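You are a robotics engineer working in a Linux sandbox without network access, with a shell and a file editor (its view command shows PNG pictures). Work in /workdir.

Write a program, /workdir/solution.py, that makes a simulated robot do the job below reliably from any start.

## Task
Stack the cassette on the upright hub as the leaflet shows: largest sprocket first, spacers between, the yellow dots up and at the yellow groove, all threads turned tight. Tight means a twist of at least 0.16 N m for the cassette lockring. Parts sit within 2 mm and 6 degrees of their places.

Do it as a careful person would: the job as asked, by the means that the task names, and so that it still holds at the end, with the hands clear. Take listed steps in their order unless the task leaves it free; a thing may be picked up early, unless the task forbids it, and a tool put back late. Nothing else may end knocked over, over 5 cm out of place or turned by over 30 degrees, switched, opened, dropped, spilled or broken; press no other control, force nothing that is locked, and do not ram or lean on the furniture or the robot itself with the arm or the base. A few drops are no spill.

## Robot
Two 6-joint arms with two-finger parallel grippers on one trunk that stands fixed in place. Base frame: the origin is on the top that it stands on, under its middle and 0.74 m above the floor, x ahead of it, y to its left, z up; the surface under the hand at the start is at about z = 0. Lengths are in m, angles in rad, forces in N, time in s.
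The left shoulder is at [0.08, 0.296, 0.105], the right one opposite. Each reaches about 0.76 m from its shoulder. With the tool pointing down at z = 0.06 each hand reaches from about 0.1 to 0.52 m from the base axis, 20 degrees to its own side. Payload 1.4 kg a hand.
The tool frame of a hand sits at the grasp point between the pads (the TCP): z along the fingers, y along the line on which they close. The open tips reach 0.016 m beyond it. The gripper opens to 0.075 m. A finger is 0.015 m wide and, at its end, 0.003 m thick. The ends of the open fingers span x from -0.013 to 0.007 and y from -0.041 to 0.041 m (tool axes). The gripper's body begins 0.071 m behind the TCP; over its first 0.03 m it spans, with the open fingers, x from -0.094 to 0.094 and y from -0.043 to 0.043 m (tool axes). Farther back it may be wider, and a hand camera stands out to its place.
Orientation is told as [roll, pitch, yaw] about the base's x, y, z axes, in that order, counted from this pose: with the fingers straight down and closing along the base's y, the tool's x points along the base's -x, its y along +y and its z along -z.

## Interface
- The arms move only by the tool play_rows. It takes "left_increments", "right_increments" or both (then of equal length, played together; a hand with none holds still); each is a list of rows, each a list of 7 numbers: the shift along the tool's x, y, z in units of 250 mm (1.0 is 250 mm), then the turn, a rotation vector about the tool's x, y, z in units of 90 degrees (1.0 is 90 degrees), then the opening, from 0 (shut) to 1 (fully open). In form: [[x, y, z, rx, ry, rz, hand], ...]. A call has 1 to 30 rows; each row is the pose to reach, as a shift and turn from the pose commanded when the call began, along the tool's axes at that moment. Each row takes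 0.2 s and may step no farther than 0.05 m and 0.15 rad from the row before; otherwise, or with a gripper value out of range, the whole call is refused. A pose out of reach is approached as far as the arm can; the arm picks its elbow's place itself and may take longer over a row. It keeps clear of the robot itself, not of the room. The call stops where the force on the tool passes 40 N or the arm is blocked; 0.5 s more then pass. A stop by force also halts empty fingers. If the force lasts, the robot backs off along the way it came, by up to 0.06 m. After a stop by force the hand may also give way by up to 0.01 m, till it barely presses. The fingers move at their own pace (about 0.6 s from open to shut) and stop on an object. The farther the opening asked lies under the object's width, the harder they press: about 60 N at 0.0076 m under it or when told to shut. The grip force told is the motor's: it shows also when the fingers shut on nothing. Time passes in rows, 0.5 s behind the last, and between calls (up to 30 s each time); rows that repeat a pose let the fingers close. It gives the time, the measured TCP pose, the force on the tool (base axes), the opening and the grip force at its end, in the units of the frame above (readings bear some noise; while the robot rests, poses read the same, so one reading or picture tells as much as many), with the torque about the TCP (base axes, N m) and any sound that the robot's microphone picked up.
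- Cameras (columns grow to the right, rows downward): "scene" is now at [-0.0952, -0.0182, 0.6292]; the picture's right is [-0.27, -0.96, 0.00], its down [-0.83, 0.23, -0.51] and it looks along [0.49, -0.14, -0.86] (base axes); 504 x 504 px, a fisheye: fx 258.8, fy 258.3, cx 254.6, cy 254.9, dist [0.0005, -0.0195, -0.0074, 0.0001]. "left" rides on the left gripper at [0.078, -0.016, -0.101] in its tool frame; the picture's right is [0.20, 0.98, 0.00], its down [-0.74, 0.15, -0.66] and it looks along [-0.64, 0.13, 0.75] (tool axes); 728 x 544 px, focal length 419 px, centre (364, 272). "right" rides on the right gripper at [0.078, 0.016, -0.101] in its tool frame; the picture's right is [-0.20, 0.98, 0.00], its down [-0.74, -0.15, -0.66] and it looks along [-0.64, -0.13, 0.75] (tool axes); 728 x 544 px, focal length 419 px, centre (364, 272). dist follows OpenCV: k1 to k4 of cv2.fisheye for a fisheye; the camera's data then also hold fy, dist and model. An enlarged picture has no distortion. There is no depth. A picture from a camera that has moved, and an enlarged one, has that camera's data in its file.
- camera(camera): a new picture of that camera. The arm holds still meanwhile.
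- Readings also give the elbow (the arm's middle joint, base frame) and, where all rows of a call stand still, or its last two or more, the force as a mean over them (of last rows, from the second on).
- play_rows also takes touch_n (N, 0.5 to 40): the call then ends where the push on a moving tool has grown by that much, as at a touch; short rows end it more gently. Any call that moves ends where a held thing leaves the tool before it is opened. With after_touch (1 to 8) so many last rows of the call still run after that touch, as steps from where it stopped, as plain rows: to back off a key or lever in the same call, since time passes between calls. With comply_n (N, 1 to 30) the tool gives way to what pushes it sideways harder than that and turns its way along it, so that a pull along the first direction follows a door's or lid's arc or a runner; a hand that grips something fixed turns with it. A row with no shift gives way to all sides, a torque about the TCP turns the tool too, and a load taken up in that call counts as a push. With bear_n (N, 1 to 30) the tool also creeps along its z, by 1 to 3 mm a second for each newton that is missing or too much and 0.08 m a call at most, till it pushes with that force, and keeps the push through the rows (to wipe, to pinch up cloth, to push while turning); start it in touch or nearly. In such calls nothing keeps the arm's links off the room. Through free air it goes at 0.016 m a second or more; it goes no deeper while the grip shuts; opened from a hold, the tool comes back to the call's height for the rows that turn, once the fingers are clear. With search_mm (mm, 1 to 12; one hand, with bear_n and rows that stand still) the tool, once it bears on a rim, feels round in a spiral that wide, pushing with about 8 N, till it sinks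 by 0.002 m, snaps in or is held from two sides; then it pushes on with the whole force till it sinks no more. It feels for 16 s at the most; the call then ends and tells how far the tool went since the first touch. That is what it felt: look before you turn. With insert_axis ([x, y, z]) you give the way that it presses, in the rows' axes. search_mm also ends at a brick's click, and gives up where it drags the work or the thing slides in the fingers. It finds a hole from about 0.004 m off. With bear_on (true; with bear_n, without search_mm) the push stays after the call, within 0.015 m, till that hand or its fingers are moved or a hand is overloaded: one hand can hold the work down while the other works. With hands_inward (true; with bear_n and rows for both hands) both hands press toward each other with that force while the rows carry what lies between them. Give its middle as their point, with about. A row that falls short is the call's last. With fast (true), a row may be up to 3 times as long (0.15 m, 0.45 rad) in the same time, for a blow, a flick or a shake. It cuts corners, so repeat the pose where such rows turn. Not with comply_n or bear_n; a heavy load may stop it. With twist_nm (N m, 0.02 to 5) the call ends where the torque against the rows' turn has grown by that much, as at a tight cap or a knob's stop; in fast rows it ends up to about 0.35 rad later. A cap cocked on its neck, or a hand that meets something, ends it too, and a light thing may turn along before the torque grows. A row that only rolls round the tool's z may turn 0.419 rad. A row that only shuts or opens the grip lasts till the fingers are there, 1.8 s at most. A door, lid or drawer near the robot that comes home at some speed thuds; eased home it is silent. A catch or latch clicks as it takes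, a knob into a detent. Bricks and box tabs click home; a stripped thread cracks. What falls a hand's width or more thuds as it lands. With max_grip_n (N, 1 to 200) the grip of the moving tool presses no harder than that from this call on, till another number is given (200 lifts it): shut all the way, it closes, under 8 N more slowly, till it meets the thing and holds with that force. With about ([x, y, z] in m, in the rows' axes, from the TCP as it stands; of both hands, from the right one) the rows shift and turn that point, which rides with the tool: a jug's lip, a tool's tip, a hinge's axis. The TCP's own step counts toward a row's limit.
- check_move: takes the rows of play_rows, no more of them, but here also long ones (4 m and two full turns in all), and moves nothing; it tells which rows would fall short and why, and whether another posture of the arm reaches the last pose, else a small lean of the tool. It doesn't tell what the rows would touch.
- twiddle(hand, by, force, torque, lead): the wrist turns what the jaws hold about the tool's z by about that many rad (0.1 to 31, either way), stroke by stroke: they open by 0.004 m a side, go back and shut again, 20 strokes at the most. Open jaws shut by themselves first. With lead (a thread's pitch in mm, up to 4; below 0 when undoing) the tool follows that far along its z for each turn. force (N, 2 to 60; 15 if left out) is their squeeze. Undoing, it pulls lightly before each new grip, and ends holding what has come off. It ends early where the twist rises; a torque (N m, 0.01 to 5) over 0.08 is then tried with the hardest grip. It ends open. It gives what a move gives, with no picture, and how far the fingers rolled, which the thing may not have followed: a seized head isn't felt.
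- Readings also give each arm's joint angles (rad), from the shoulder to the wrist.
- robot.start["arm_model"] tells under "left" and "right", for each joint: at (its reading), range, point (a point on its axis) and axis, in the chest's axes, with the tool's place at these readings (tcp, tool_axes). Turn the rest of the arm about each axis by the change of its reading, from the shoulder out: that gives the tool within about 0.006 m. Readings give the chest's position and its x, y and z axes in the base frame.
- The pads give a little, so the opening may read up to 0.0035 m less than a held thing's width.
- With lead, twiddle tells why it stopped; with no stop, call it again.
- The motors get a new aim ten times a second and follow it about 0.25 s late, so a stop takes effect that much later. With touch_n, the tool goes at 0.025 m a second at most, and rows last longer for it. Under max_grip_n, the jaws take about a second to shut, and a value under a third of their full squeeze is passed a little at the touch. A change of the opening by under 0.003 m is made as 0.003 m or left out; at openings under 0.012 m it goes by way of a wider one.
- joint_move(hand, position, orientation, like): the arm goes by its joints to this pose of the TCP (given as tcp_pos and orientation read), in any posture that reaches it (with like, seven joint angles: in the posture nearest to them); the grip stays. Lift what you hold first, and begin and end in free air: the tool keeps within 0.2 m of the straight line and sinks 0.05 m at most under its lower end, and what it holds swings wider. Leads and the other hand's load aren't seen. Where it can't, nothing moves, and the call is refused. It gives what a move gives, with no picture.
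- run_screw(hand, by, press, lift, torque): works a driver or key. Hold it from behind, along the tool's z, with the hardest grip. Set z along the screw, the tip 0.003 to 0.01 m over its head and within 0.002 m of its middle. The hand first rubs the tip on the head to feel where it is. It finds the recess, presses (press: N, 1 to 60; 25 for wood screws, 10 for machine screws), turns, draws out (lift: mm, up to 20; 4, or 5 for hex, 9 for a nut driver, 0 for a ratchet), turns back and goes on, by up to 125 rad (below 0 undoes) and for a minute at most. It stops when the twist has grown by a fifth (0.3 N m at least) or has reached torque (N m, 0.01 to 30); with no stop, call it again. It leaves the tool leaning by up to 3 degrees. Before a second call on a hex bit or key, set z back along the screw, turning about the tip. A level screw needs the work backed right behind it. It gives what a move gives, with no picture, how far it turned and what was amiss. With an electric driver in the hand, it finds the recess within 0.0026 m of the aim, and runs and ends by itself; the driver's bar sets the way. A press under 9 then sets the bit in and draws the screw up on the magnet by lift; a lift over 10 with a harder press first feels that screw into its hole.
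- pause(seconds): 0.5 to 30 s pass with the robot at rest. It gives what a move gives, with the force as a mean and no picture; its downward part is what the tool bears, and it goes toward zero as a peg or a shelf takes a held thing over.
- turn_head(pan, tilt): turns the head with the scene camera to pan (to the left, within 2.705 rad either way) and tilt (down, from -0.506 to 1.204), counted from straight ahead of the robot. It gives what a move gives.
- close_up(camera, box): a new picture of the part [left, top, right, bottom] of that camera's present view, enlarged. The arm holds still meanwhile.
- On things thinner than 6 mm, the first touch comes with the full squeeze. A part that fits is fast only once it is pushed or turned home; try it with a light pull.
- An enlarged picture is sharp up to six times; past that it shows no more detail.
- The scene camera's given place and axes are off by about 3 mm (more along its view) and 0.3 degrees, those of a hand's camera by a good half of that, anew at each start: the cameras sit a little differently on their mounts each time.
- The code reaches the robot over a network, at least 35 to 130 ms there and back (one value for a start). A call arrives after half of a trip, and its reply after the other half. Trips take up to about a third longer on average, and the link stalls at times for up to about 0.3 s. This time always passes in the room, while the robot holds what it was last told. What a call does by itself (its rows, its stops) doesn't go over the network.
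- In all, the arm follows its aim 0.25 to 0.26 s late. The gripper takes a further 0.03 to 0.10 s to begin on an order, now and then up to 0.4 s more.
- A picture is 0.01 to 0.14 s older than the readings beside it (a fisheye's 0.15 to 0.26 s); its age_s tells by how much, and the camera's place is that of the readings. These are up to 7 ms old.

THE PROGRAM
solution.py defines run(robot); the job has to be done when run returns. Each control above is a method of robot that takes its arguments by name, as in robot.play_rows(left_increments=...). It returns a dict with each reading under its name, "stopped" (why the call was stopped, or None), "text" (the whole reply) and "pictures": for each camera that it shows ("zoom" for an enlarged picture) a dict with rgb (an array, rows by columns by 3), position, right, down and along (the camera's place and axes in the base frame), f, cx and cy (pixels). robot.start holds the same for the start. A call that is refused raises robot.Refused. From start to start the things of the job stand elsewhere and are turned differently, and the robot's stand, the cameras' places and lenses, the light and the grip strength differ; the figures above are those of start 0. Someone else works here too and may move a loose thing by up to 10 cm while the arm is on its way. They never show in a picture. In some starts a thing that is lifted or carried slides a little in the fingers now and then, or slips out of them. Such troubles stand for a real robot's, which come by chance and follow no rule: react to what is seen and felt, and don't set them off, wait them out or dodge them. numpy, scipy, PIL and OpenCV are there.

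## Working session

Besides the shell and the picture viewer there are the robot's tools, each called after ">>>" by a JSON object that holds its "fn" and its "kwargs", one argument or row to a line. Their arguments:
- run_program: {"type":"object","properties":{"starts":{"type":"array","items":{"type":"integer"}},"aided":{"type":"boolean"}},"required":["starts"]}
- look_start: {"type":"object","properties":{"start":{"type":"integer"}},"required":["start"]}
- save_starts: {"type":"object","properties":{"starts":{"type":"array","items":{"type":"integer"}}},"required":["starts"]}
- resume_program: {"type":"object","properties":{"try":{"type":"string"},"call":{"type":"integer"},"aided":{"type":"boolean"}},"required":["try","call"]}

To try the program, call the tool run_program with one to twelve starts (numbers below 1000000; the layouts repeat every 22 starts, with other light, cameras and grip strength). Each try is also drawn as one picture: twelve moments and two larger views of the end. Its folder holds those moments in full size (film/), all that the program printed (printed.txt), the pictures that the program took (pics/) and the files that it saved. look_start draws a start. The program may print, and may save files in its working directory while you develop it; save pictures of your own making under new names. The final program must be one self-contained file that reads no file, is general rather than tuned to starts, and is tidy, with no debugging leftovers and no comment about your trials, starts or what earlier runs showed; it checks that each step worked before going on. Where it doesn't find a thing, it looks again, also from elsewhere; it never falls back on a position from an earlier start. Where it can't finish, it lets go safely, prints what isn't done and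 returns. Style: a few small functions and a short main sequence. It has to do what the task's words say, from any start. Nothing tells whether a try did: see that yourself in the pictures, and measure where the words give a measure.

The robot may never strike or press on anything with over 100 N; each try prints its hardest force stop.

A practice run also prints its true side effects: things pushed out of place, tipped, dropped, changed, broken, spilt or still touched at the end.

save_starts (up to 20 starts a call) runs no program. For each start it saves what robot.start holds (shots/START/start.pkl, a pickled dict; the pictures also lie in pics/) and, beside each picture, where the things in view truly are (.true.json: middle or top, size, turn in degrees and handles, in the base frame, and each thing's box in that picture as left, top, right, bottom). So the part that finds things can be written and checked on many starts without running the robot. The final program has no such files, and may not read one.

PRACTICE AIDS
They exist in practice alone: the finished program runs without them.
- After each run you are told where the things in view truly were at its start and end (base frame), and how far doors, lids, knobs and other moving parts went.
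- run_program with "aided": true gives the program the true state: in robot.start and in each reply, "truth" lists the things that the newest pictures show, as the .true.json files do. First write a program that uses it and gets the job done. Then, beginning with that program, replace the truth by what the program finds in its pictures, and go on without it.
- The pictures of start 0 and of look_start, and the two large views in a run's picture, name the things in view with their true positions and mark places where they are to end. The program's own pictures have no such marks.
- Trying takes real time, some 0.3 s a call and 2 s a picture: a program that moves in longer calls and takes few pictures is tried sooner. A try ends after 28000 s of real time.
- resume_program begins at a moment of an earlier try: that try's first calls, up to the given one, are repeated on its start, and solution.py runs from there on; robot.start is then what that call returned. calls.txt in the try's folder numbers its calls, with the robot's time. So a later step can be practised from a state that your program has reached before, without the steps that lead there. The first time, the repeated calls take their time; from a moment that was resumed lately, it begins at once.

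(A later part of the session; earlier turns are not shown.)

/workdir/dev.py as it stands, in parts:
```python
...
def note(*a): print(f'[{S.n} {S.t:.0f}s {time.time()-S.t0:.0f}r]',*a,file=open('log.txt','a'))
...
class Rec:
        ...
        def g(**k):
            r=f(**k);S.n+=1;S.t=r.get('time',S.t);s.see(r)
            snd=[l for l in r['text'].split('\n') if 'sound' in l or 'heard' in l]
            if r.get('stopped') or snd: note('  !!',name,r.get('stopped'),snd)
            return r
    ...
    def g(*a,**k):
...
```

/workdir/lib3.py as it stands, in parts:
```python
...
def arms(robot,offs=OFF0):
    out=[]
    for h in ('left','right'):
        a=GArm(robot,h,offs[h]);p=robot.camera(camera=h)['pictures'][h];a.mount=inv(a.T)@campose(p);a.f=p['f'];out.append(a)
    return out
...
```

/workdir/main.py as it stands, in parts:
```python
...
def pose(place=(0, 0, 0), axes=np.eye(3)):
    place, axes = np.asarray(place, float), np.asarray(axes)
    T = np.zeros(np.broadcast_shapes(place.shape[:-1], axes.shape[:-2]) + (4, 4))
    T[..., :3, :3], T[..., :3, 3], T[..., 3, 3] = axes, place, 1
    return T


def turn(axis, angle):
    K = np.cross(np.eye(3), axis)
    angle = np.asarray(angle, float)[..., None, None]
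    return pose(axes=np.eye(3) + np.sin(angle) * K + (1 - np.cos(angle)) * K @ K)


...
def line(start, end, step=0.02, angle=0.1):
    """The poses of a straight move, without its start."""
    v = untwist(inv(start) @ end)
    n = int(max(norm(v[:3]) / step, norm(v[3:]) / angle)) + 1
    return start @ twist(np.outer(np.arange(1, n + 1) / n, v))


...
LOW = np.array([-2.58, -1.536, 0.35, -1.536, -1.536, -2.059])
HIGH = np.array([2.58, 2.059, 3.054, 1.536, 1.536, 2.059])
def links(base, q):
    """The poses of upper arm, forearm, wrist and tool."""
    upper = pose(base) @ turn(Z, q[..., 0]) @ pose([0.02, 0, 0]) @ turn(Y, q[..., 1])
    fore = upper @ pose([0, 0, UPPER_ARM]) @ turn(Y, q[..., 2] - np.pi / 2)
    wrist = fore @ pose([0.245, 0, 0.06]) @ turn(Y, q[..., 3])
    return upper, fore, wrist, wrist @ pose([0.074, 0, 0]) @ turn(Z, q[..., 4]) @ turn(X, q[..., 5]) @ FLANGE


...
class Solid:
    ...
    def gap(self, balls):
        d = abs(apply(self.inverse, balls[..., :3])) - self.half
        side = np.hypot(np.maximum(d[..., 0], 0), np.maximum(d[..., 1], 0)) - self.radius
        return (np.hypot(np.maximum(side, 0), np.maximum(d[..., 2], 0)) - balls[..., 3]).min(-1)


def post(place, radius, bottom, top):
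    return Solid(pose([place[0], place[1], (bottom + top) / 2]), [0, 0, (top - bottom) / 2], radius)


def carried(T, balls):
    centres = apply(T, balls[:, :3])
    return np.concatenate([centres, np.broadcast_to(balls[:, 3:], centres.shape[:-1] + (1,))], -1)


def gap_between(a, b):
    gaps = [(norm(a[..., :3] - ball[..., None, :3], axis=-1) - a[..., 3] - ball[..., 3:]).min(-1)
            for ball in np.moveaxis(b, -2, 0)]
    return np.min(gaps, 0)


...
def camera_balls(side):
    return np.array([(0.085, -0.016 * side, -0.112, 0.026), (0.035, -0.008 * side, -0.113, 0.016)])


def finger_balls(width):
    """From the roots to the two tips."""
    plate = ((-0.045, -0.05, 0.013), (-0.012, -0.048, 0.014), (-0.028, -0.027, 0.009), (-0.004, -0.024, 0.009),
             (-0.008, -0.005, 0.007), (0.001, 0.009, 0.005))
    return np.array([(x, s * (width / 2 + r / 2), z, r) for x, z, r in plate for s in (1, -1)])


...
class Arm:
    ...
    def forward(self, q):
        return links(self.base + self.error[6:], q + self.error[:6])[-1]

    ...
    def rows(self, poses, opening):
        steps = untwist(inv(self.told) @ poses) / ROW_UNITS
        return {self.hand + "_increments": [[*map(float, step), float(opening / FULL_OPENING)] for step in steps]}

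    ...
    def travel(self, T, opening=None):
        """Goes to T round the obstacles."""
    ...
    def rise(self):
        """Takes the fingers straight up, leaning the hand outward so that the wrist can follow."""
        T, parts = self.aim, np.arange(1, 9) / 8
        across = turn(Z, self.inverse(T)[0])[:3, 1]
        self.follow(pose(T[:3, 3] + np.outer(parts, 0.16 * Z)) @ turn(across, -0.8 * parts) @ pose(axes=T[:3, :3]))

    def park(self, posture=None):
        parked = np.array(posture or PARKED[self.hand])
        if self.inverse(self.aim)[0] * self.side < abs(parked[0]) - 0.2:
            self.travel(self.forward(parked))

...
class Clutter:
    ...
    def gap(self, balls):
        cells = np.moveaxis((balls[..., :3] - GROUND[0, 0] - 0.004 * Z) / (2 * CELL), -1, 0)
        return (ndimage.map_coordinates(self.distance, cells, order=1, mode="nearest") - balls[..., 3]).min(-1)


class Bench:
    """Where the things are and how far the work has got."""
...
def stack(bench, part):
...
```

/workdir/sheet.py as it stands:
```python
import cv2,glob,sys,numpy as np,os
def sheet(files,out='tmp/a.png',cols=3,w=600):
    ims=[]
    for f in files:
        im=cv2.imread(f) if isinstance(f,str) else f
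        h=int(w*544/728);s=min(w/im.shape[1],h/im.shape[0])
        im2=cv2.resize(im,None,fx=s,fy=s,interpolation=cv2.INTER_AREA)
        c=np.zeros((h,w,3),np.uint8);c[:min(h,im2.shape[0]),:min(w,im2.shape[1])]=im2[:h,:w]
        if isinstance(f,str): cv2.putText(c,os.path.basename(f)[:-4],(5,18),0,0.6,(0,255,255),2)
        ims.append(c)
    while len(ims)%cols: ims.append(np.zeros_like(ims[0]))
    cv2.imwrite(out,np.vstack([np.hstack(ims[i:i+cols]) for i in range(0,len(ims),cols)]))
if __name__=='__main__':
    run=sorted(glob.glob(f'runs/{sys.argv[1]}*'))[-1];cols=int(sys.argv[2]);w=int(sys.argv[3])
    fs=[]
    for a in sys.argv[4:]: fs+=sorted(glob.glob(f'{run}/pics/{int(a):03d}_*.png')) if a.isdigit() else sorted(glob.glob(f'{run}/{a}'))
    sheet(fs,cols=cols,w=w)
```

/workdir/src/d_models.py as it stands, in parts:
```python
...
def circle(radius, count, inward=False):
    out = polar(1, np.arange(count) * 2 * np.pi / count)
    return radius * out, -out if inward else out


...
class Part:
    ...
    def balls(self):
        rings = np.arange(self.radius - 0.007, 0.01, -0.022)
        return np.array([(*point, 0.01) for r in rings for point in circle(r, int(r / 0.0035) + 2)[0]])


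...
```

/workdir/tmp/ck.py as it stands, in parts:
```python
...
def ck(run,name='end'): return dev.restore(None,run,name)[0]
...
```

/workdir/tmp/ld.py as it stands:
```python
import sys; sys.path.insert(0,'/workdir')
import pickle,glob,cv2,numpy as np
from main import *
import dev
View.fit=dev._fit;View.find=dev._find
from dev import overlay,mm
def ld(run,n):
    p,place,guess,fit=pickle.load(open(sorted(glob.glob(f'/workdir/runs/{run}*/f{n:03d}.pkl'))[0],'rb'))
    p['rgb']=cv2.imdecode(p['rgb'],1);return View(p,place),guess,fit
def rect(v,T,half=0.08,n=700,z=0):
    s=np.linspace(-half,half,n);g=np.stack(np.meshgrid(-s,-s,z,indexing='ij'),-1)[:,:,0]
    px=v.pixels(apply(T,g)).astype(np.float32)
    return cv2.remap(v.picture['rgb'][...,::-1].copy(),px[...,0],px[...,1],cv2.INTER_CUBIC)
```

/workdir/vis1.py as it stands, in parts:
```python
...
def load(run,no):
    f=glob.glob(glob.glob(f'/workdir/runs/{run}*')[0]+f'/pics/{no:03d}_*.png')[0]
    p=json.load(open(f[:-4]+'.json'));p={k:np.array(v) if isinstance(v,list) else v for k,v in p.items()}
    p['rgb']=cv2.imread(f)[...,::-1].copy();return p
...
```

```bash
cd /workdir/tmp; cat > t1.py <<'E'
from ck import *
for s in (1,7):
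    b=ck(f'033_start{s}');print(b.arms[1].reply['text'][600:]);print(b.arms[1].error[6:],np.degrees(b.arms[1].error[:6]))
E
python3 t1.py; cd ..; python3 sheet.py 033_start1 2 700 'film/11*.png' '../033_start7/film/11*.png' '../033_start0/film/11*.png' 'f073*jpg'; ls runs/022*; cat runs/022*/solution.py | head -60
```

```text
elbow: [-0.011, -0.504, 0.223]
right hand out of reach, approached as far as the arm can: row 1 (row 1: the arm would meet the robot's body; short by 0.006 m and 0.0 rad)
right joints allow a turn about the tool's z of: [2.443, -1.745]
chest position: [-0.0, -0.0, 0.1049]
chest axes: [[1.0, 0.0, 0.0], [0.0, 1.0, 0.0], [0.0, 0.0, 1.0]]
head pan, tilt: [-0.3, 1.002]
[ 0.  0. -0.] [-0.53 -0.09 -0.12  1.8   0.96 -2.08]
right_elbow: [-0.08, -0.2742, 0.313]
right hand out of reach, approached as far as the arm can: row 1 (row 1: the arm would meet the robot's body; short by 0.006 m and 0.0 rad)
right joints allow a turn about the tool's z of: [0.524, 0.0]
chest position: [0.0, 0.0, 0.1051]
chest axes: [[1.0, 0.0, 0.0], [0.0, 1.0, 0.0], [0.0, 0.0, 1.0]]
head pan, tilt: [-0.3, 1.0]
[ 0.01 -0.   -0.  ] [-0.55  0.29  0.23  2.22  2.11 -0.63]
calls.txt
film
film.png
out.pkl
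pics
printed.txt
solution.py
import sys; sys.path.insert(0,'/workdir')
from lib4 import *
import re
def run(robot):
    L,R=arms(robot);rng=np.random.default_rng(1);out=[]
    L.swing(fk(1,np.array([0.9,-0.1,1.1,1.2,0,0])));R.swing(fk(-1,np.array([-0.9,-0.1,1.1,1.2,0,0])))
    for a,b in ((R,L),(L,R)):
        q0=np.array([-0.2*a.side,0.1,1.3,1.1,0,0]);a.swing(fk(a.side,q0))
        n=0
        while n<260:
            q1=rng.uniform(LO+0.1,HI-0.1);q1[0]=-a.side*rng.uniform(-0.5,1.9)
            F=frames(a.side,q1);p=F[-1][:3,3]
            if margin(q1)<0.05 or not 0.02<p[2]<0.3 or p[0]<0.05 or F[3][2,3]<0.06 or F[-1][2,2]>0.15: continue
            if min(np.linalg.norm(p[:2]-[0.06,0.3*s]) for s in (1,0,-1))>0.25: continue
            qs=[q0+(q1-q0)*k for k in np.r_[np.linspace(0,0.6,9)[1:-1],np.linspace(0.6,1,23)]]
            Ts=[fk(a.side,q) for q in qs];n+=1
            rows=[[float(x) for x in (*(D[:3,3]/0.25),*(rotvec(D[:3,:3])/(np.pi/2)),1)] for D in [inv(a.cmd)@t for t in Ts]]
            try: r=robot.check_move(**{a.h+'_increments':rows})
            except robot.Refused as e: note(e);continue
            out.append((a.side,qs,r['text'],ik(b.side,b.T)))
        a.swing(fk(a.side,np.array([0.9*a.side,-0.1,1.1,1.2,0,0])))
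    pickle.dump(out,open('out.pkl','wb'))
```

View /workdir/tmp/a.png

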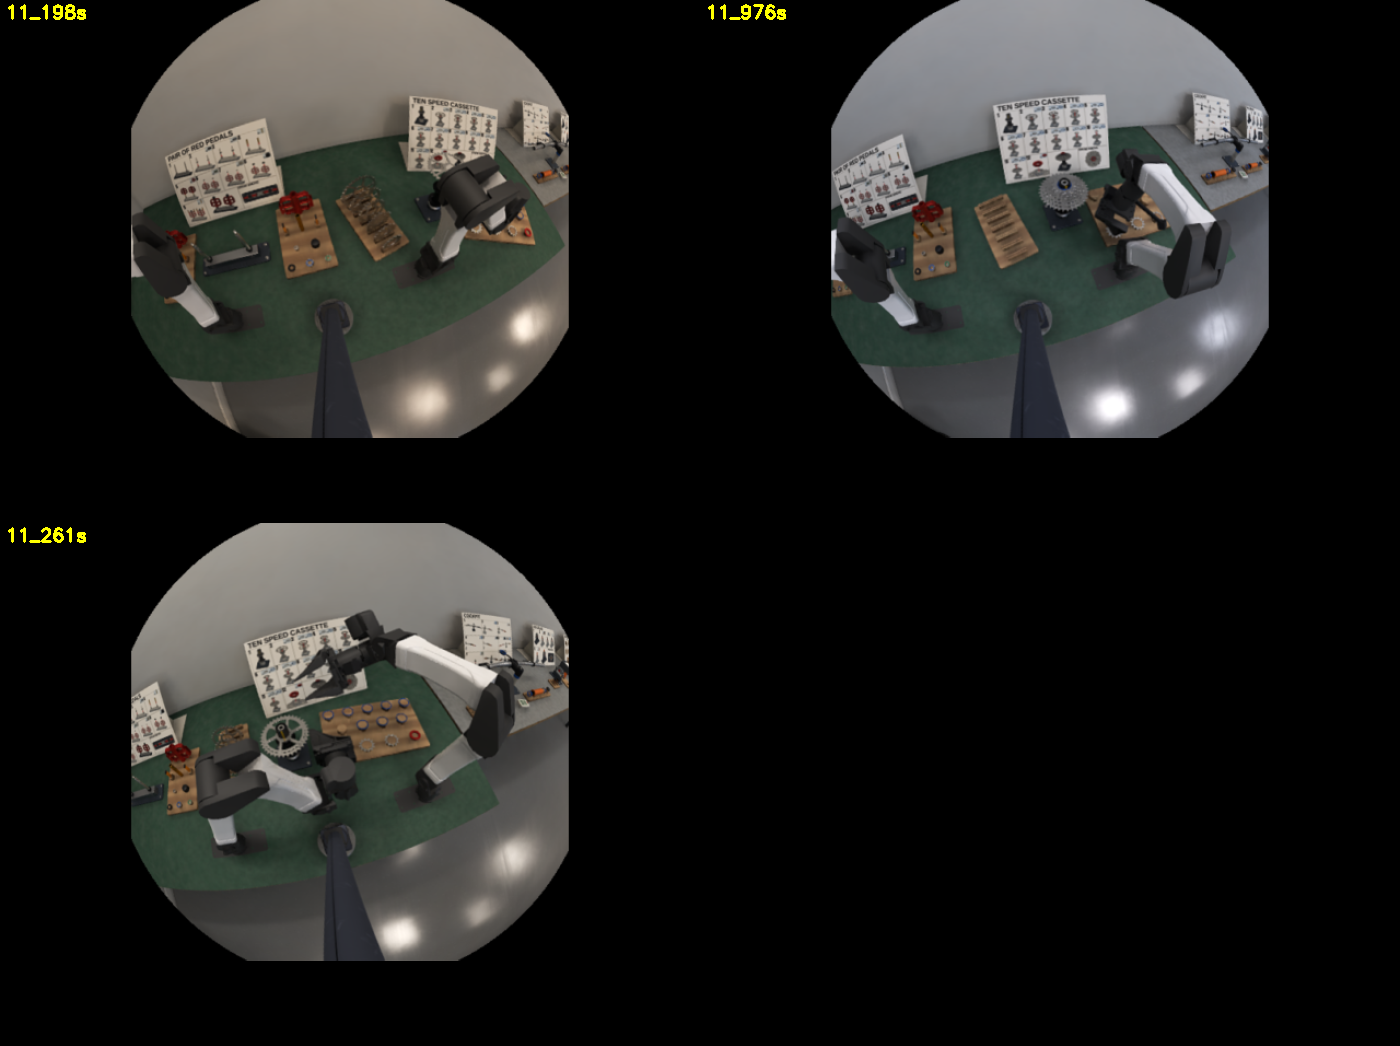

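```bash
cd /workdir/tmp; cat > t1.py <<'E'
from ck import *
import re
out=pickle.load(open(glob.glob('/workdir/runs/022*/out.pkl')[0],'rb'))
from collections import Counter
print(Counter(re.sub(r'[\d\.]+','N',re.sub(r'row [\d, ]+\(','row (',o[2]))[:150] for o in out).most_common(8))
print(out[3][2]);print(out[5][2])
E
python3 t1.py
```

```text
[('every row is in reach', 396), ("right hand would fall short: row (row N: the arm would meet the robot's body; short by N m and N rad; no clear posture reaches the last pose from here", 40), ("left hand would fall short: row (row N: the arm would meet the robot's body; short by N m and N rad; no clear posture reaches the last pose from here;", 25), ("left hand would fall short: row (row N: the arm would meet the robot's body; short by N m and N rad; no clear posture reaches the last pose from here)", 22), ('right hand would fall short: row (row N: the arm would meet the other arm; short by N m and N rad; no clear posture reaches the last pose from here)', 10), ('left hand would fall short: row (row N: the arm would meet the other arm; short by N m and N rad; no clear posture reaches the last pose from here)', 9), ('left hand would fall short: row (row N: the arm would meet the other arm; short by N m and N rad; no clear posture reaches the last pose from here; it', 5), ('right hand would fall short: row (row N: the arm would meet the other arm; short by N m and N rad; no clear posture reaches the last pose from here; i', 4)]
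every row is in reach
right hand would fall short: row 30 (row 30: the arm would meet the robot's body; short by 0.012 m and 0.052 rad; no clear posture reaches the last pose from here; it does with the tool turned by [-0.244, 0.07, 0.052] rad about the base axes)
```

```bash
cd /workdir; cat > solution.py <<'E'
import sys; sys.path.insert(0,'/workdir')
from dev import *
def gaps(arm,q):
    upper,fore,cam,hand,fing=arm.balls(q,0.075)
    foot=post(arm.base,.045,0,.14);pole=post((0,0),.035,0,.2);allb=np.concatenate([fore,cam,hand,fing],-2);g=np.concatenate([hand,fing],-2)
    return np.stack([foot.gap(cam),foot.gap(g),foot.gap(fore),gap_between(cam,upper),gap_between(g,upper),pole.gap(np.concatenate([allb,upper],-2))],-1)
def run(robot):
    bench=Bench(robot)
    for a in bench.arms: a.rise()
    for a in bench.arms: a.park()
    rng=np.random.default_rng(1);out=[]
    for a,count in zip(bench.arms[::-1],(1100,400)):
        q0=np.array([-0.2*a.side,-0.2,1.3,0.9,0,0]);a.travel(a.forward(q0),0.075)
        n=0
        while n<count:
            q=rng.uniform(LOW+0.05,HIGH-0.02,(4000,6));q[:,0]=-a.side*rng.uniform(-0.9,1.9,4000)
            T=a.forward(q);g=gaps(a,q);low=np.concatenate(a.balls(q,0.075)[1:],-2)
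            ok=(T[:,2,3]<0.33)&(T[:,0,3]>0.0)&(T[:,2,2]<0.3)&((low[...,2]-low[...,3]).min(-1)>0.005)&(g.min(-1)<0.005)&(g.min(-1)>-0.03)
            for q1 in q[ok][:50]:
                s=np.linspace(0,1,200);way=q0+np.outer(s,q1-q0);k=np.argmax(gaps(a,way).min(-1)<0.06)
                qs=q0+np.outer(np.r_[np.linspace(0,s[k],8)[1:-1],np.linspace(s[k],1,24)],q1-q0)
                try: r=robot.check_move(**a.rows(a.forward(qs),0.075))
                except robot.Refused as e: note(e);continue
                out.append((a.side,qs,r['text']));n+=1
        a.park()
    pickle.dump(out,open('out.pkl','wb'))
E
```

```text
(no output)
```

>>> {"fn": "run_program", "kwargs": {
  "starts": [0]
}}

```text
start 0: the program ran to its end; ended at 252 s after 1583 calls; force stops 0; side effects: none; picture: runs/037_start0/film.png
truly, at the start (base frame, m): thirty six tooth sprocket middle [0.486, 0.287, 0.086], turned 95.0 degrees; thirty two tooth sprocket middle [0.448, 0.283, 0.078], turned 95.0 degrees; sprocket spacer middle [0.42, -0.158, 0.027], turned -95.0 degrees; twenty eight tooth sprocket middle [0.41, 0.28, 0.07], turned 95.0 degrees; sprocket spacer middle [0.414, -0.229, 0.027], turned -95.0 degrees; twenty four tooth sprocket middle [0.372, 0.277, 0.062], turned 95.0 degrees; sprocket spacer middle [0.408, -0.301, 0.027], turned -95.0 degrees; twenty one tooth sprocket middle [0.333, 0.274, 0.056], turned 95.0 degrees; sprocket spacer middle [0.402, -0.373, 0.027], turned -95.0 degrees; eighteen tooth sprocket middle [0.295, 0.27, 0.05], turned 95.0 degrees; sixteen tooth sprocket middle [0.257, 0.267, 0.046], turned 95.0 degrees; fourteen tooth sprocket middle [0.273, -0.086, 0.025], turned -95.0 degrees; sprocket spacer middle [0.341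, -0.26, 0.027], turned -95.0 degrees; twelve tooth sprocket middle [0.266, -0.175, 0.025], turned -95.0 degrees; sprocket spacer middle [0.335, -0.331, 0.027], turned -95.0 degrees; eleven tooth sprocket middle [0.259, -0.26, 0.026], turned -95.0 degrees
truly, at the end (base frame, m): thirty six tooth sprocket middle [0.486, 0.287, 0.086], turned 95.0 degrees; thirty two tooth sprocket middle [0.448, 0.283, 0.078], turned 95.0 degrees; twenty eight tooth sprocket middle [0.41, 0.28, 0.07], turned 95.0 degrees; twenty four tooth sprocket middle [0.372, 0.277, 0.062], turned 95.0 degrees; twenty one tooth sprocket middle [0.333, 0.274, 0.056], turned 95.0 degrees; eighteen tooth sprocket middle [0.295, 0.27, 0.05], turned 95.0 degrees; sixteen tooth sprocket middle [0.257, 0.267, 0.046], turned 95.0 degrees; fourteen tooth sprocket middle [0.273, -0.086, 0.025], turned -95.0 degrees; twelve tooth sprocket middle [0.266, -0.175, 0.025], turned -95.0 degrees; eleven tooth sprocket middle [0.259, -0.26, 0.026], turned -95.0 degrees; cassette lockring middle [0.252, -0.345, 0.025], turned -95.0 degrees
```

```bash
cd /workdir/tmp; cat > guard.py <<'E'
from ck import *
import re
out=pickle.load(open(glob.glob('/workdir/runs/037*/out.pkl')[0],'rb'))
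b=ck('033_start1');arm=b.arms[1];arm.error[:]=0
M=np.array([-1,1,1,1,-1,-1])
good,bad=[],[]
for side,qs,t in out:
    qs=np.array(qs)*(M if side==1 else 1)
    m=re.search(r'\(row (\d+): ([^;]*); short by ([\d.]+) m and ([\d.]+)',t)
    if not m: good+=[qs[-1]];continue
    k=int(m[1])-1
    if 'body' not in m[2]: continue
    bad.append((qs[k],qs[max(k-1,0)],float(m[3]),k,side))
good=np.array(good);B=np.array([x[0] for x in bad]);A=np.array([x[1] for x in bad])
def gaps(q,w=0.075):
    upper,fore,cam,hand,fing=arm.balls(q,w)
    foot=post(arm.base,.045,0,.14);pole=post((0,0),.035,0,.2)
    return dict(cam_foot=foot.gap(cam)+.005,hand_foot=foot.gap(hand)-.02,fing_foot=foot.gap(fing)-.02,fore_foot=foot.gap(fore),cam_up=gap_between(cam,upper)+.012,hand_up=gap_between(hand,upper)-.01,fing_up=gap_between(fing,upper)-.01,
      up_pole=pole.gap(upper),fore_pole=pole.gap(fore),cam_pole=pole.gap(cam),hand_pole=pole.gap(hand),fing_pole=pole.gap(fing),wrist=norm(fore[:,-1,:2]-arm.base[:2],axis=-1)-.08)
if __name__=='__main__':
    print(len(good),len(B))
    g=gaps(B);G=np.array(list(g.values()));w=G.argmin(0);gg=np.array(list(gaps(good).values()))
    for i,k in enumerate(g):
        v=G.min(0)[w==i]*1000;u=gg.min(0)[gg.argmin(0)==i]*1000
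        print(k,len(v),np.percentile(v,[0,10,50,90,97,100]).round() if len(v) else '','good',len(u),np.percentile(u,[0,10,50]).round() if len(u) else '')
E
python3 guard.py
```

```text
428 1066
cam_foot 301 [-16.  -7.   2.  11.  14.  43.] good 50 [-8. -5.  5.]
hand_foot 230 [-32. -23.  -8.   5.  10.  28.] good 38 [-32. -22. -17.]
fing_foot 152 [-25. -17.  -6.   7.  14.  24.] good 1 [-13. -13. -13.]
fore_foot 0  good 0 
cam_up 143 [-13.  -8.   2.  10.  15.  32.] good 60 [-4.  1.  9.]
hand_up 0  good 0 
fing_up 0  good 0 
up_pole 2 [-12. -10.  -2.   5.   6.   7.] good 0 
fore_pole 22 [-33. -26. -11.  15.  24.  27.] good 51 [-29. -25.  -8.]
cam_pole 53 [-26. -26. -26. -12.  -4.  21.] good 82 [-26. -25. -10.]
hand_pole 70 [-26. -26. -19.   3.  18.  22.] good 53 [-30. -26.  -8.]
fing_pole 60 [-14. -14.  -7.   1.  12.  42.] good 68 [-14.  -9.  -5.]
wrist 33 [-58. -54. -27.  -5.  -2.  -1.] good 25 [-79. -73. -35.]
```

```bash
cd /workdir/tmp; cat > guard2.py <<'E'
from guard import *
free=[]
for side,qs,t in out:
    qs=np.array(qs)*(M if side==1 else 1)
    m=re.search(r'\(row (\d+): ',t)
    k=int(m[1])-1 if m else 30
    free+=list(qs[max(k-9,0):k:2][::-1])+[qs[k-1]]
free=np.array(free);mid=(A+B)/2
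keep=np.linalg.norm((arm.forward(A)-arm.forward(B))[:,:3,3],axis=1)<0.014
mid=mid[keep]
if __name__=='__main__':
  print(len(mid),len(free))
  g=gaps(mid);G=np.array(list(g.values()));names=list(g)
  for i in np.argsort(-G.min(0))[:45]:
    T=arm.forward(mid[i]);W=links(arm.base,mid[i])[2]
    print(mid[i].round(2),((T[:3,3]-arm.base*[1,1,0])*1000).round(),((W[:3,3]-arm.base*[1,1,0])*1000).round(),[(names[j],round(G[j,i]*1000)) for j in np.argsort(G[:,i])[:3]])
E
python3 guard2.py
```

```text
1065 9352
[ 1.26 -0.01  2.36  1.24 -0.9   1.12] [139.  88.  60.] [ 71. 222. 240.] [('cam_foot', 47), ('hand_foot', 57), ('hand_up', 61)]
[ 1.55 -0.29  1.81  1.04 -0.34  1.48] [ 19. 317. 222.] [  3. 187. 430.] [('fing_pole', 44), ('hand_pole', 64), ('cam_pole', 66)]
[ 0.88 -0.33  2.4   1.16  0.45  0.25] [ 13. 143.  77.] [114. 137. 292.] [('cam_up', 33), ('hand_foot', 38), ('fing_foot', 43)]
[ 0.86  0.03  2.42  1.39  1.17 -1.76] [-23. 181.  77.] [151. 174. 218.] [('cam_foot', 32), ('hand_foot', 49), ('hand_up', 53)]
[ 1.33 -0.16  2.54  1.16 -0.75 -1.14] [164.  71.  81.] [ 45. 184. 230.] [('hand_foot', 30), ('fing_foot', 30), ('hand_up', 51)]
[ 1.74  0.16  2.06 -0.94 -0.65 -1.66] [ 56. 481. 321.] [-49. 289. 266.] [('fore_pole', 28), ('hand_pole', 59), ('cam_pole', 102)]
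[ 1.14  0.14  2.41  1.31 -1.31  1.31] [191.  58.  85.] [101. 222. 198.] [('cam_foot', 28), ('hand_up', 62), ('hand_foot', 67)]
[ 1.31 -0.13  2.29  1.26 -0.05 -0.84] [ 73. 114.  60.] [ 57. 215. 281.] [('fing_foot', 28), ('hand_foot', 49), ('hand_up', 55)]
[ 1.43 -0.3   2.66 -0.95 -0.06  1.56] [ 22. 398. 264.] [ 22. 156. 225.] [('hand_pole', 25), ('cam_pole', 36), ('fing_pole', 55)]
[ 1.43  0.3   2.25  1.36 -1.04  1.28] [140. 122.  56.] [ 39. 282. 189.] [('fore_pole', 24), ('hand_pole', 50), ('cam_foot', 58)]
[ 1.45 -0.    2.45  1.37 -0.78 -1.19] [158.  86. 102.] [ 27. 220. 218.] [('hand_foot', 24), ('fing_foot', 30), ('fore_pole', 40)]
[0.32 0.   2.37 1.25 0.36 0.73] [ 71. 115.  55.] [222.  73. 234.] [('fing_foot', 23), ('hand_foot', 40), ('hand_up', 46)]
[ 1.72 -0.42  2.49 -0.5  -0.58  1.4 ] [ -5. 398. 273.] [-24. 155. 281.] [('hand_pole', 23), ('fing_pole', 33), ('cam_pole', 59)]
[ 1.33 -0.04  2.29  1.21  0.23  0.12] [-13. 131.  52.] [ 56. 232. 262.] [('cam_up', 22), ('hand_pole', 42), ('fing_foot', 43)]
[ 1.34  0.08  2.37  1.36 -0.37 -1.42] [122.  80.  54.] [ 54. 237. 218.] [('fing_foot', 22), ('hand_foot', 34), ('fing_up', 43)]
[ 1.51 -0.57  2.69 -0.53 -0.38  1.44] [ 44. 361. 242.] [  7. 118. 252.] [('cam_pole', 22), ('hand_pole', 26), ('fing_pole', 51)]
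[ 1.42  0.45  1.8   1.32 -0.08 -0.28] [ 58. 220.  37.] [ 53. 359. 237.] [('hand_pole', 21), ('fing_pole', 23), ('fore_pole', 51)]
[ 0.59 -0.38  2.5   1.13  0.5   0.26] [ 31. 129.  66.] [135.  91. 275.] [('hand_foot', 20), ('fing_foot', 24), ('cam_up', 25)]
[ 1.6  -0.64  2.8   0.24 -1.13 -0.14] [149. 167.  99.] [ -3. 100. 231.] [('cam_foot', 20), ('fore_pole', 42), ('hand_foot', 60)]
[ 0.9   0.06  2.44  1.33 -0.49 -1.47] [154.   7.  57.] [144. 182. 208.] [('hand_foot', 19), ('fing_foot', 19), ('hand_up', 38)]
[ 0.76 -0.15  2.32  1.29  0.25  0.34] [ 38. 113.  71.] [158. 150. 278.] [('fing_foot', 19), ('hand_foot', 40), ('cam_up', 43)]
[-0.24 -0.16  2.36  1.25 -1.09  0.87] [  95. -159.  106.] [205. -50. 270.] [('cam_foot', 19), ('cam_up', 47), ('hand_foot', 66)]
[ 0.4  -0.66  2.48  0.83  1.03 -0.64] [101. 183. 133.] [102.  43. 310.] [('cam_foot', 18), ('cam_up', 59), ('hand_foot', 66)]
[ 0.87 -0.22  2.34  1.32 -0.17  0.39] [69. 63. 68.] [132. 155. 286.] [('cam_up', 18), ('fing_foot', 21), ('hand_foot', 32)]
[-0.64 -0.29  2.42  0.9  -0.81  0.3 ] [  67. -188.   78.] [ 148. -109.  280.] [('cam_foot', 18), ('cam_up', 44), ('hand_foot', 84)]
[-0.55 -0.29  2.38  1.25 -0.35 -0.4 ] [  51. -117.   76.] [160. -99. 289.] [('cam_up', 18), ('fing_foot', 24), ('hand_foot', 28)]
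[ 1.45 -0.54  2.67 -0.53 -0.11  1.58] [ 19. 369. 248.] [ 15. 123. 253.] [('hand_pole', 18), ('fing_pole', 32), ('cam_pole', 41)]
[ 1.23 -0.17  2.29  1.3  -0.05  0.24] [ 34. 103.  69.] [ 73. 203. 288.] [('cam_up', 18), ('fing_foot', 33), ('cam_foot', 44)]
[ 0.94 -0.06  2.72  0.94 -1.14 -1.5 ] [209.  -0.  88.] [101. 139. 180.] [('hand_foot', 17), ('fing_foot', 51), ('hand_up', 54)]
[ 1.06  0.32  2.05  1.24  1.17 -0.96] [-15. 257.  79.] [154. 276. 223.] [('fing_pole', 17), ('hand_pole', 56), ('cam_up', 81)]
[-0.   -0.02  2.38  1.42  0.38  1.59] [103. 102.  65.] [230.  -1. 236.] [('fing_foot', 17), ('hand_foot', 20), ('hand_up', 28)]
[-0.22  0.1   2.31  1.26  1.05 -0.91] [160.  94.  78.] [247. -56. 226.] [('cam_foot', 17), ('cam_up', 25), ('hand_up', 72)]
[ 0.46  0.08  2.37  1.34 -0.79  0.89] [122. -44.  62.] [218. 108. 217.] [('cam_foot', 17), ('cam_up', 36), ('hand_up', 43)]
[ 1.61  0.69  1.61 -0.11 -1.07 -1.58] [146. 511. 124.] [-17. 410. 191.] [('fore_pole', 17), ('up_pole', 99), ('hand_pole', 109)]
[-0.21 -0.7   2.59  0.59  0.57 -0.29] [217.  36.  88.] [ 98. -21. 287.] [('cam_foot', 17), ('cam_up', 64), ('hand_foot', 75)]
[-0.43 -1.05  2.65  0.57 -0.8   0.16] [ 111. -177.  145.] [ 34. -16. 290.] [('cam_foot', 17), ('wrist', 55), ('hand_foot', 60)]
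[ 1.36 -0.08  2.42  0.94 -0.87  0.35] [147. 123.  57.] [ 46. 212. 242.] [('cam_foot', 16), ('cam_up', 42), ('fore_pole', 46)]
[ 0.4   0.12  2.3   1.3   1.06 -0.91] [ 74. 169.  81.] [239. 100. 221.] [('cam_foot', 16), ('cam_up', 20), ('hand_up', 70)]
[-0.48 -0.36  2.42  1.41 -0.96  1.22] [  29. -142.  102.] [153. -80. 290.] [('cam_foot', 16), ('hand_foot', 24), ('hand_up', 34)]
[ 1.17 -0.39  2.41  0.96 -0.84  0.41] [164. 102.  94.] [ 65. 154. 297.] [('cam_foot', 15), ('cam_up', 44), ('hand_foot', 74)]
[ 1.1  -0.15  2.56  1.15 -0.65 -0.8 ] [150.  18.  64.] [ 86. 168. 223.] [('fing_foot', 15), ('hand_foot', 18), ('hand_up', 39)]
[ 0.6  -0.3   2.4   1.03  1.06 -0.75] [ 54. 194. 103.] [153. 104. 285.] [('cam_foot', 15), ('cam_up', 42), ('hand_foot', 73)]
[0.23 0.05 2.35 1.33 0.51 0.09] [ 63. 102.  73.] [236.  55. 227.] [('fing_foot', 15), ('cam_up', 21), ('hand_foot', 35)]
[ 1.68 -1.04  2.7   0.47  0.03 -0.16] [-22. 221. 111.] [ -4.  41. 276.] [('cam_foot', 15), ('fing_pole', 41), ('hand_pole', 57)]
[ 0.88 -0.02  2.43  1.24 -0.99  1.04] [160.   7.  65.] [142. 172. 226.] [('cam_foot', 15), ('hand_foot', 48), ('hand_up', 52)]
```

```bash
cd /workdir/tmp; cat > guard3.py <<'E'
from guard2 import *
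def box(c,half,r,balls):
    d=abs(balls[...,:3]-c)-half
    side=np.hypot(np.maximum(d[...,0],0),np.maximum(d[...,1],0))-r
    dz=d[...,2]
    return (np.hypot(np.maximum(side,0),np.maximum(dz,0))+np.minimum(np.maximum(side,dz),0)-balls[...,3]).min(-1)
P0=dict(cam=camera_balls(-1),hand=HAND_BALLS,fm=np.array([0.,0.]),fore=np.array([0.,0.]),wrist=WRIST_BALLS,
  foot=np.array([0.05,0.14]),plate=np.array([0,0.06,0.035,0.1,0.02]),l1=np.array([[0.02,0.02,0.0,0.04],[0.02,-0.02,0,0.04]]),
  upper=np.array([(0,0,z,0.04) for z in (0.05,0.1,0.15,0.2,0.264)]),pole=np.array([0,0.045,0.0,0.3]),m=np.array([0.01]))
keys=list(P0);x0=np.concatenate([P0[k].ravel() for k in keys])
def unpack(x):
    P={};i=0
    for k in keys: n=P0[k].size;P[k]=x[i:i+n].reshape(P0[k].shape);i+=n
    return P
def prep(q): return (*links(arm.base,q),pose(arm.base)@turn(Z,q[:,0]))
def dist(P,L,full=False):
    up,fo,wr,tool,l1=L
    fb=finger_balls(0.075).copy();fb[:,3]+=P['fm'][0]
    cam,hand,fing=carried(tool,P['cam']),carried(tool,P['hand']),carried(tool,fb)
    fo=np.concatenate([carried(fo,FORE_BALLS+[0,0,0,P['fore'][0]]),carried(wr,P['wrist'])],-2);up=carried(up,P['upper'])
    out={}
    for n,g in (('cam',cam),('hand',hand),('fing',fing),('fore',fo)):
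        if n!='fore':
            out[n+'_foot']=box(arm.base*[1,1,0],np.array([0,0,P['foot'][1]]),P['foot'][0],g)
            p=P['plate'];out[n+'_plate']=box(arm.base*[1,1,0]+[p[0],p[1],0],p[2:],0,g)
            out[n+'_l1']=gap_between(g,carried(l1,P['l1']));out[n+'_up']=gap_between(g,up)
        p=P['pole'];gg=g.copy();gg[...,0]+=p[2]*gg[...,2]
        out[n+'_pole']=box(np.array([p[0],0,0]),np.array([0,0,p[3]]),p[1],gg)
    if full: return out
    return np.min(list(out.values()),0)-P['m'][0]
rng=np.random.default_rng(0)
Lm=prep(mid);Lf=prep(good)
def res(x):
    P=unpack(x);w=np.ones_like(x)*0.08
    return np.concatenate([dist(P,Lm),np.minimum(dist(P,Lf),0),(x-x0)*w])*1000
if __name__=='__main__':
    r=optimize.least_squares(res,x0,loss='soft_l1',f_scale=3,diff_step=None,max_nfev=25,x_scale=0.01)
    P=unpack(r.x);np.set_printoptions(precision=3)
    for k in keys: print(k,P[k])
    d=dist(P,Lm)*1000;print(np.percentile(d,[0,3,10,50,90,97,99,100]).round(1));print(np.percentile(dist(P,prep(free))*1000,[0,.3,1,3]))
    g=dist(P,Lm,True);G=np.array(list(g.values()));w=G.argmin(0)
    for i,k in enumerate(g):
        if (w==i).any(): print(k,(w==i).sum(),np.percentile(d[w==i],[0,10,50,90,100]).round())
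    pickle.dump(P,open('guardP.pkl','wb'))
E
time python3 guard3.py
```

```text
cam [[ 0.082  0.018 -0.111  0.023]
 [ 0.039  0.011 -0.117  0.022]]
hand [[-0.04  -0.005 -0.133  0.025]
 [-0.043 -0.    -0.153  0.033]
 [-0.083 -0.048 -0.063  0.022]
 [-0.084  0.048 -0.067  0.022]
 [-0.053 -0.044 -0.065  0.028]
 [-0.06   0.051 -0.073  0.019]
 [-0.006 -0.049 -0.065  0.023]
 [-0.016  0.033 -0.088  0.024]]
fm [0.01 0.  ]
fore [-0.  0.]
wrist [[ 0.044 -0.006  0.019  0.033]
 [ 0.092  0.012  0.062  0.034]]
foot [0.055 0.151]
plate [0.012 0.034 0.047 0.148 0.076]
l1 [[ 0.02   0.002  0.     0.062]
 [ 0.012 -0.018 -0.003  0.053]]
upper [[ 0.002 -0.004  0.042  0.06 ]
 [-0.001  0.001  0.094  0.052]
 [ 0.    -0.     0.15   0.04 ]
 [-0.    -0.     0.2    0.04 ]
 [ 0.     0.     0.264  0.04 ]]
pole [0.071 0.013 0.311 0.292]
m [-0.022]
[-12.   -6.1  -3.6   0.    4.9  11.1  20.   44.9]
[-14.945  -8.876  -5.707  -2.529]
cam_foot 7 [-3. -2. -1.  2.  4.]
cam_plate 31 [-1. -1. -1.  0. 12.]
cam_l1 229 [-11.  -3.   0.   3.   8.]
cam_up 233 [-6. -3.  0.  3.  7.]
cam_pole 54 [-12.  -5.   4.  14.  38.]
hand_foot 4 [-2. -1.  1.  3.  3.]
hand_plate 23 [-5. -0. -0.  1. 14.]
hand_l1 177 [-7. -2.  0.  3. 32.]
hand_up 3 [-3. -2. -1. -1. -1.]
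hand_pole 44 [-9. -6. -1.  5. 14.]
fing_foot 3 [-1. -1. -0.  1.  2.]
fing_plate 42 [-2. -2.  3.  6.  7.]
fing_l1 120 [-6. -4.  0.  7. 13.]
fing_pole 61 [-11.  -7.  -0.  11.  19.]
fore_pole 34 [-11.  -8.   1.  32.  45.]
real	0m29.127s
user	0m30.646s
sys	0m0.544s
```

```bash
cd /workdir/tmp; cat > t1.py <<'E'
from guard3 import *
P=pickle.load(open('guardP.pkl','rb'))
for q in ([1.234,-1.107,2.81,0.318,0.36,-0.159],[-0.183,-0.665,2.47,1.166,0.19,-1.051]):
    g=dist(P,prep(np.array([q])),True);print(sorted([(round((v[0]+0.022)*1000),k) for k,v in g.items()])[:4])
g=dist(P,Lm,True);G=np.array(list(g.values()));w=G.argmin(0);names=list(g)
# picture: lowest/nearest points for pole and plate contacts
im=np.full((700,1400,3),255,np.uint8)
def px(a,b,o): return int(o+350+a*1300),int(600-b*1300)
up,fo,wr,tool,l1=Lm
allb=np.concatenate([carried(tool,camera_balls(-1)),carried(tool,HAND_BALLS),carried(tool,finger_balls(.075)),carried(fo,FORE_BALLS),carried(wr,WRIST_BALLS)],-2)
d=G.min(0)+0.022
Lf=prep(free[::3]);up,fo,wr,tool,l1=Lf
fb=np.concatenate([carried(tool,camera_balls(-1)),carried(tool,HAND_BALLS),carried(tool,finger_balls(.075)),carried(fo,FORE_BALLS),carried(wr,WRIST_BALLS)],-2).reshape(-1,4)
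for j,(o,sel) in enumerate(((0,abs(fb[:,1])<0.012),(700,abs(fb[:,0]-0.05)<0.012))):
    for x,y,z,r in fb[sel]: cv2.circle(im,px(x if j==0 else y+0.13,z,o),int(r*1300),(150,220,150),-1)
    for k in np.arange(-.25,.26,.05): cv2.line(im,px(k+(0.03 if j else 0),0,o),px(k+(0.03 if j else 0),.45,o),(200,200,200) if abs(k-(0.1 if j else 0))>1e-6 else (0,0,0));cv2.line(im,px(-.25,k+.25,o),px(.25,k+.25,o),(200,200,200))
cv2.imwrite('a.png',im)
E
python3 t1.py
```

```text
[(3, 'cam_plate'), (16, 'cam_l1'), (39, 'cam_foot'), (56, 'fing_plate')]
[(6, 'fing_l1'), (26, 'hand_l1'), (32, 'fing_foot'), (35, 'fing_up')]
```

View /workdir/tmp/a.png

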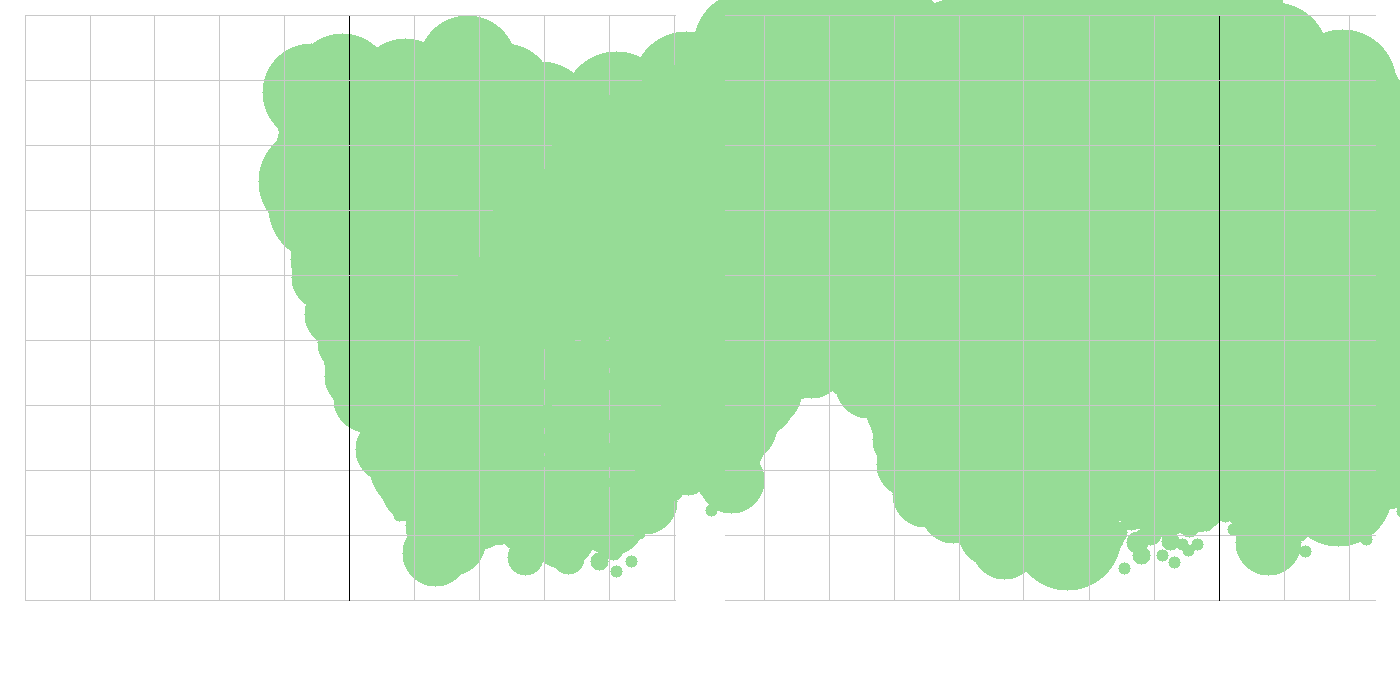

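```bash
cd /workdir/tmp; cat > guard4.py <<'E'
from guard2 import *
from guard3 import box
P0=dict(root=np.array([[-0.07,0.012,-0.06,0.015],[-0.04,0.012,-0.055,0.015],[-0.005,0.012,-0.055,0.015]]),m=np.array([0.0,0.01,0.01,0.0]),
  foot=np.array([0.04,0.1]),plate=np.array([0,0.04,0.035,0.1,0.03]),upper=np.array([(0.045,0.04),(0.095,0.035),(0.15,0.03),(0.21,0.03)]),sh=np.array([0.045]),pole=np.array([0.01,0.03,0.3]))
keys=list(P0);x0=np.concatenate([P0[k].ravel() for k in keys])
def unpack(x):
    P={};i=0
    for k in keys: n=P0[k].size;P[k]=x[i:i+n].reshape(P0[k].shape);i+=n
    return P
def dist(P,L,full=False,w=0.075):
    up,fo,wr,tool=L
    root=np.array([(x,s*(w/2+y),z,r) for x,y,z,r in P['root'] for s in (1,-1)])
    cam,hand,fing=carried(tool,camera_balls(-1)),carried(tool,HAND_BALLS),carried(tool,np.r_[root,finger_balls(w)[4:]])
    fo=np.concatenate([carried(fo,FORE_BALLS),carried(wr,WRIST_BALLS)],-2);up=carried(up,np.array([(0,0,0,P['sh'][0])]+[(0,0,z,r) for z,r in P['upper']]))
    out={}
    for n,g,m in (('cam',cam,P['m'][0]),('hand',hand,P['m'][1]),('fing',fing,P['m'][1]),('fore',fo,P['m'][3])):
        if n!='fore':
            out[n+'_foot']=box(arm.base*[1,1,0],np.array([0,0,P['foot'][1]]),P['foot'][0],g)-m
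            p=P['plate'];out[n+'_plate']=box(arm.base*[1,1,0]+[p[0],p[1],0],p[2:],0,g)-m
            out[n+'_up']=gap_between(g,up)-m
        p=P['pole'];gg=g.copy();gg[...,0]+=p[2]*gg[...,2]
        out[n+'_pole']=box(np.array([p[0],0,0]),np.array([0,0,0.6]),p[1],gg)-m
    if full: return out
    return np.min(list(out.values()),0)
Lm=links(arm.base,mid);Lf=links(arm.base,good)
def res(x):
    P=unpack(x);w=np.ones_like(x)*0.15;d=dist(P,Lm)
    return np.concatenate([d*np.where(d>0,1.3,1),np.minimum(dist(P,Lf),0),(x-x0)*w,[P['m'][0]*100]])*1000
if __name__=='__main__':
    r=optimize.least_squares(res,x0,loss='soft_l1',f_scale=4,max_nfev=30,x_scale=0.01)
    P=unpack(r.x);np.set_printoptions(precision=3)
    for k in keys: print(k,P[k])
    d=dist(P,Lm)*1000;print(np.percentile(d,[0,3,10,50,90,97,99,100]).round(1));print(np.percentile(dist(P,links(arm.base,free))*1000,[0,.3,1,3]))
    g=dist(P,Lm,True);G=np.array(list(g.values()));w=G.argmin(0)
    for i,k in enumerate(g):
        if (w==i).any(): print(k,(w==i).sum(),np.percentile(d[w==i],[0,10,50,90,100]).round())
    for q,wd in (([1.234,-1.107,2.81,0.318,0.36,-0.159],.02),([-0.183,-0.665,2.47,1.166,0.19,-1.051],.075)):
        g=dist(P,links(arm.base,np.array([q])),True,wd);print(sorted([(round(v[0]*1000),k) for k,v in g.items()])[:4])
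E
time python3 guard4.py
```

```text
root [[-0.081  0.011 -0.063  0.017]
 [-0.04  -0.009 -0.067  0.035]
 [-0.004  0.014 -0.057  0.016]]
m [-0.     0.009  0.01   0.02 ]
foot [0.036 0.107]
plate [-0.001  0.003  0.034  0.093  0.049]
upper [[0.041 0.036]
 [0.1   0.026]
 [0.15  0.03 ]
 [0.21  0.03 ]]
sh [0.036]
pole [0.044 0.014 0.426]
[-28.   -7.9  -5.   -0.6   4.2   7.1  11.9  47.7]
[-24.834  -9.703  -5.708  -2.85 ]
cam_foot 1 [2. 2. 2. 2. 2.]
cam_plate 20 [-10.  -6.  -1.   3.   7.]
cam_up 456 [-9. -4. -1.  4. 11.]
cam_pole 58 [-8. -7. -2.  5.  9.]
hand_plate 1 [1. 1. 1. 1. 1.]
hand_up 78 [-13.  -8.  -4.   2.  29.]
hand_pole 10 [-13. -12.  -2.   1.   2.]
fing_foot 1 [0. 0. 0. 0. 0.]
fing_plate 50 [-10.  -4.  -1.   5.  11.]
fing_up 253 [-6. -3. -0.  3. 12.]
fing_pole 100 [-11.  -5.  -0.   7.  13.]
fore_pole 37 [-28. -19.   1.  40.  48.]
[(4, 'cam_plate'), (16, 'cam_up'), (31, 'cam_foot'), (62, 'hand_up')]
[(-1, 'fing_up'), (19, 'fing_foot'), (19, 'hand_up'), (41, 'hand_foot')]
real	0m14.092s
user	0m16.206s
sys	0m0.588s
```

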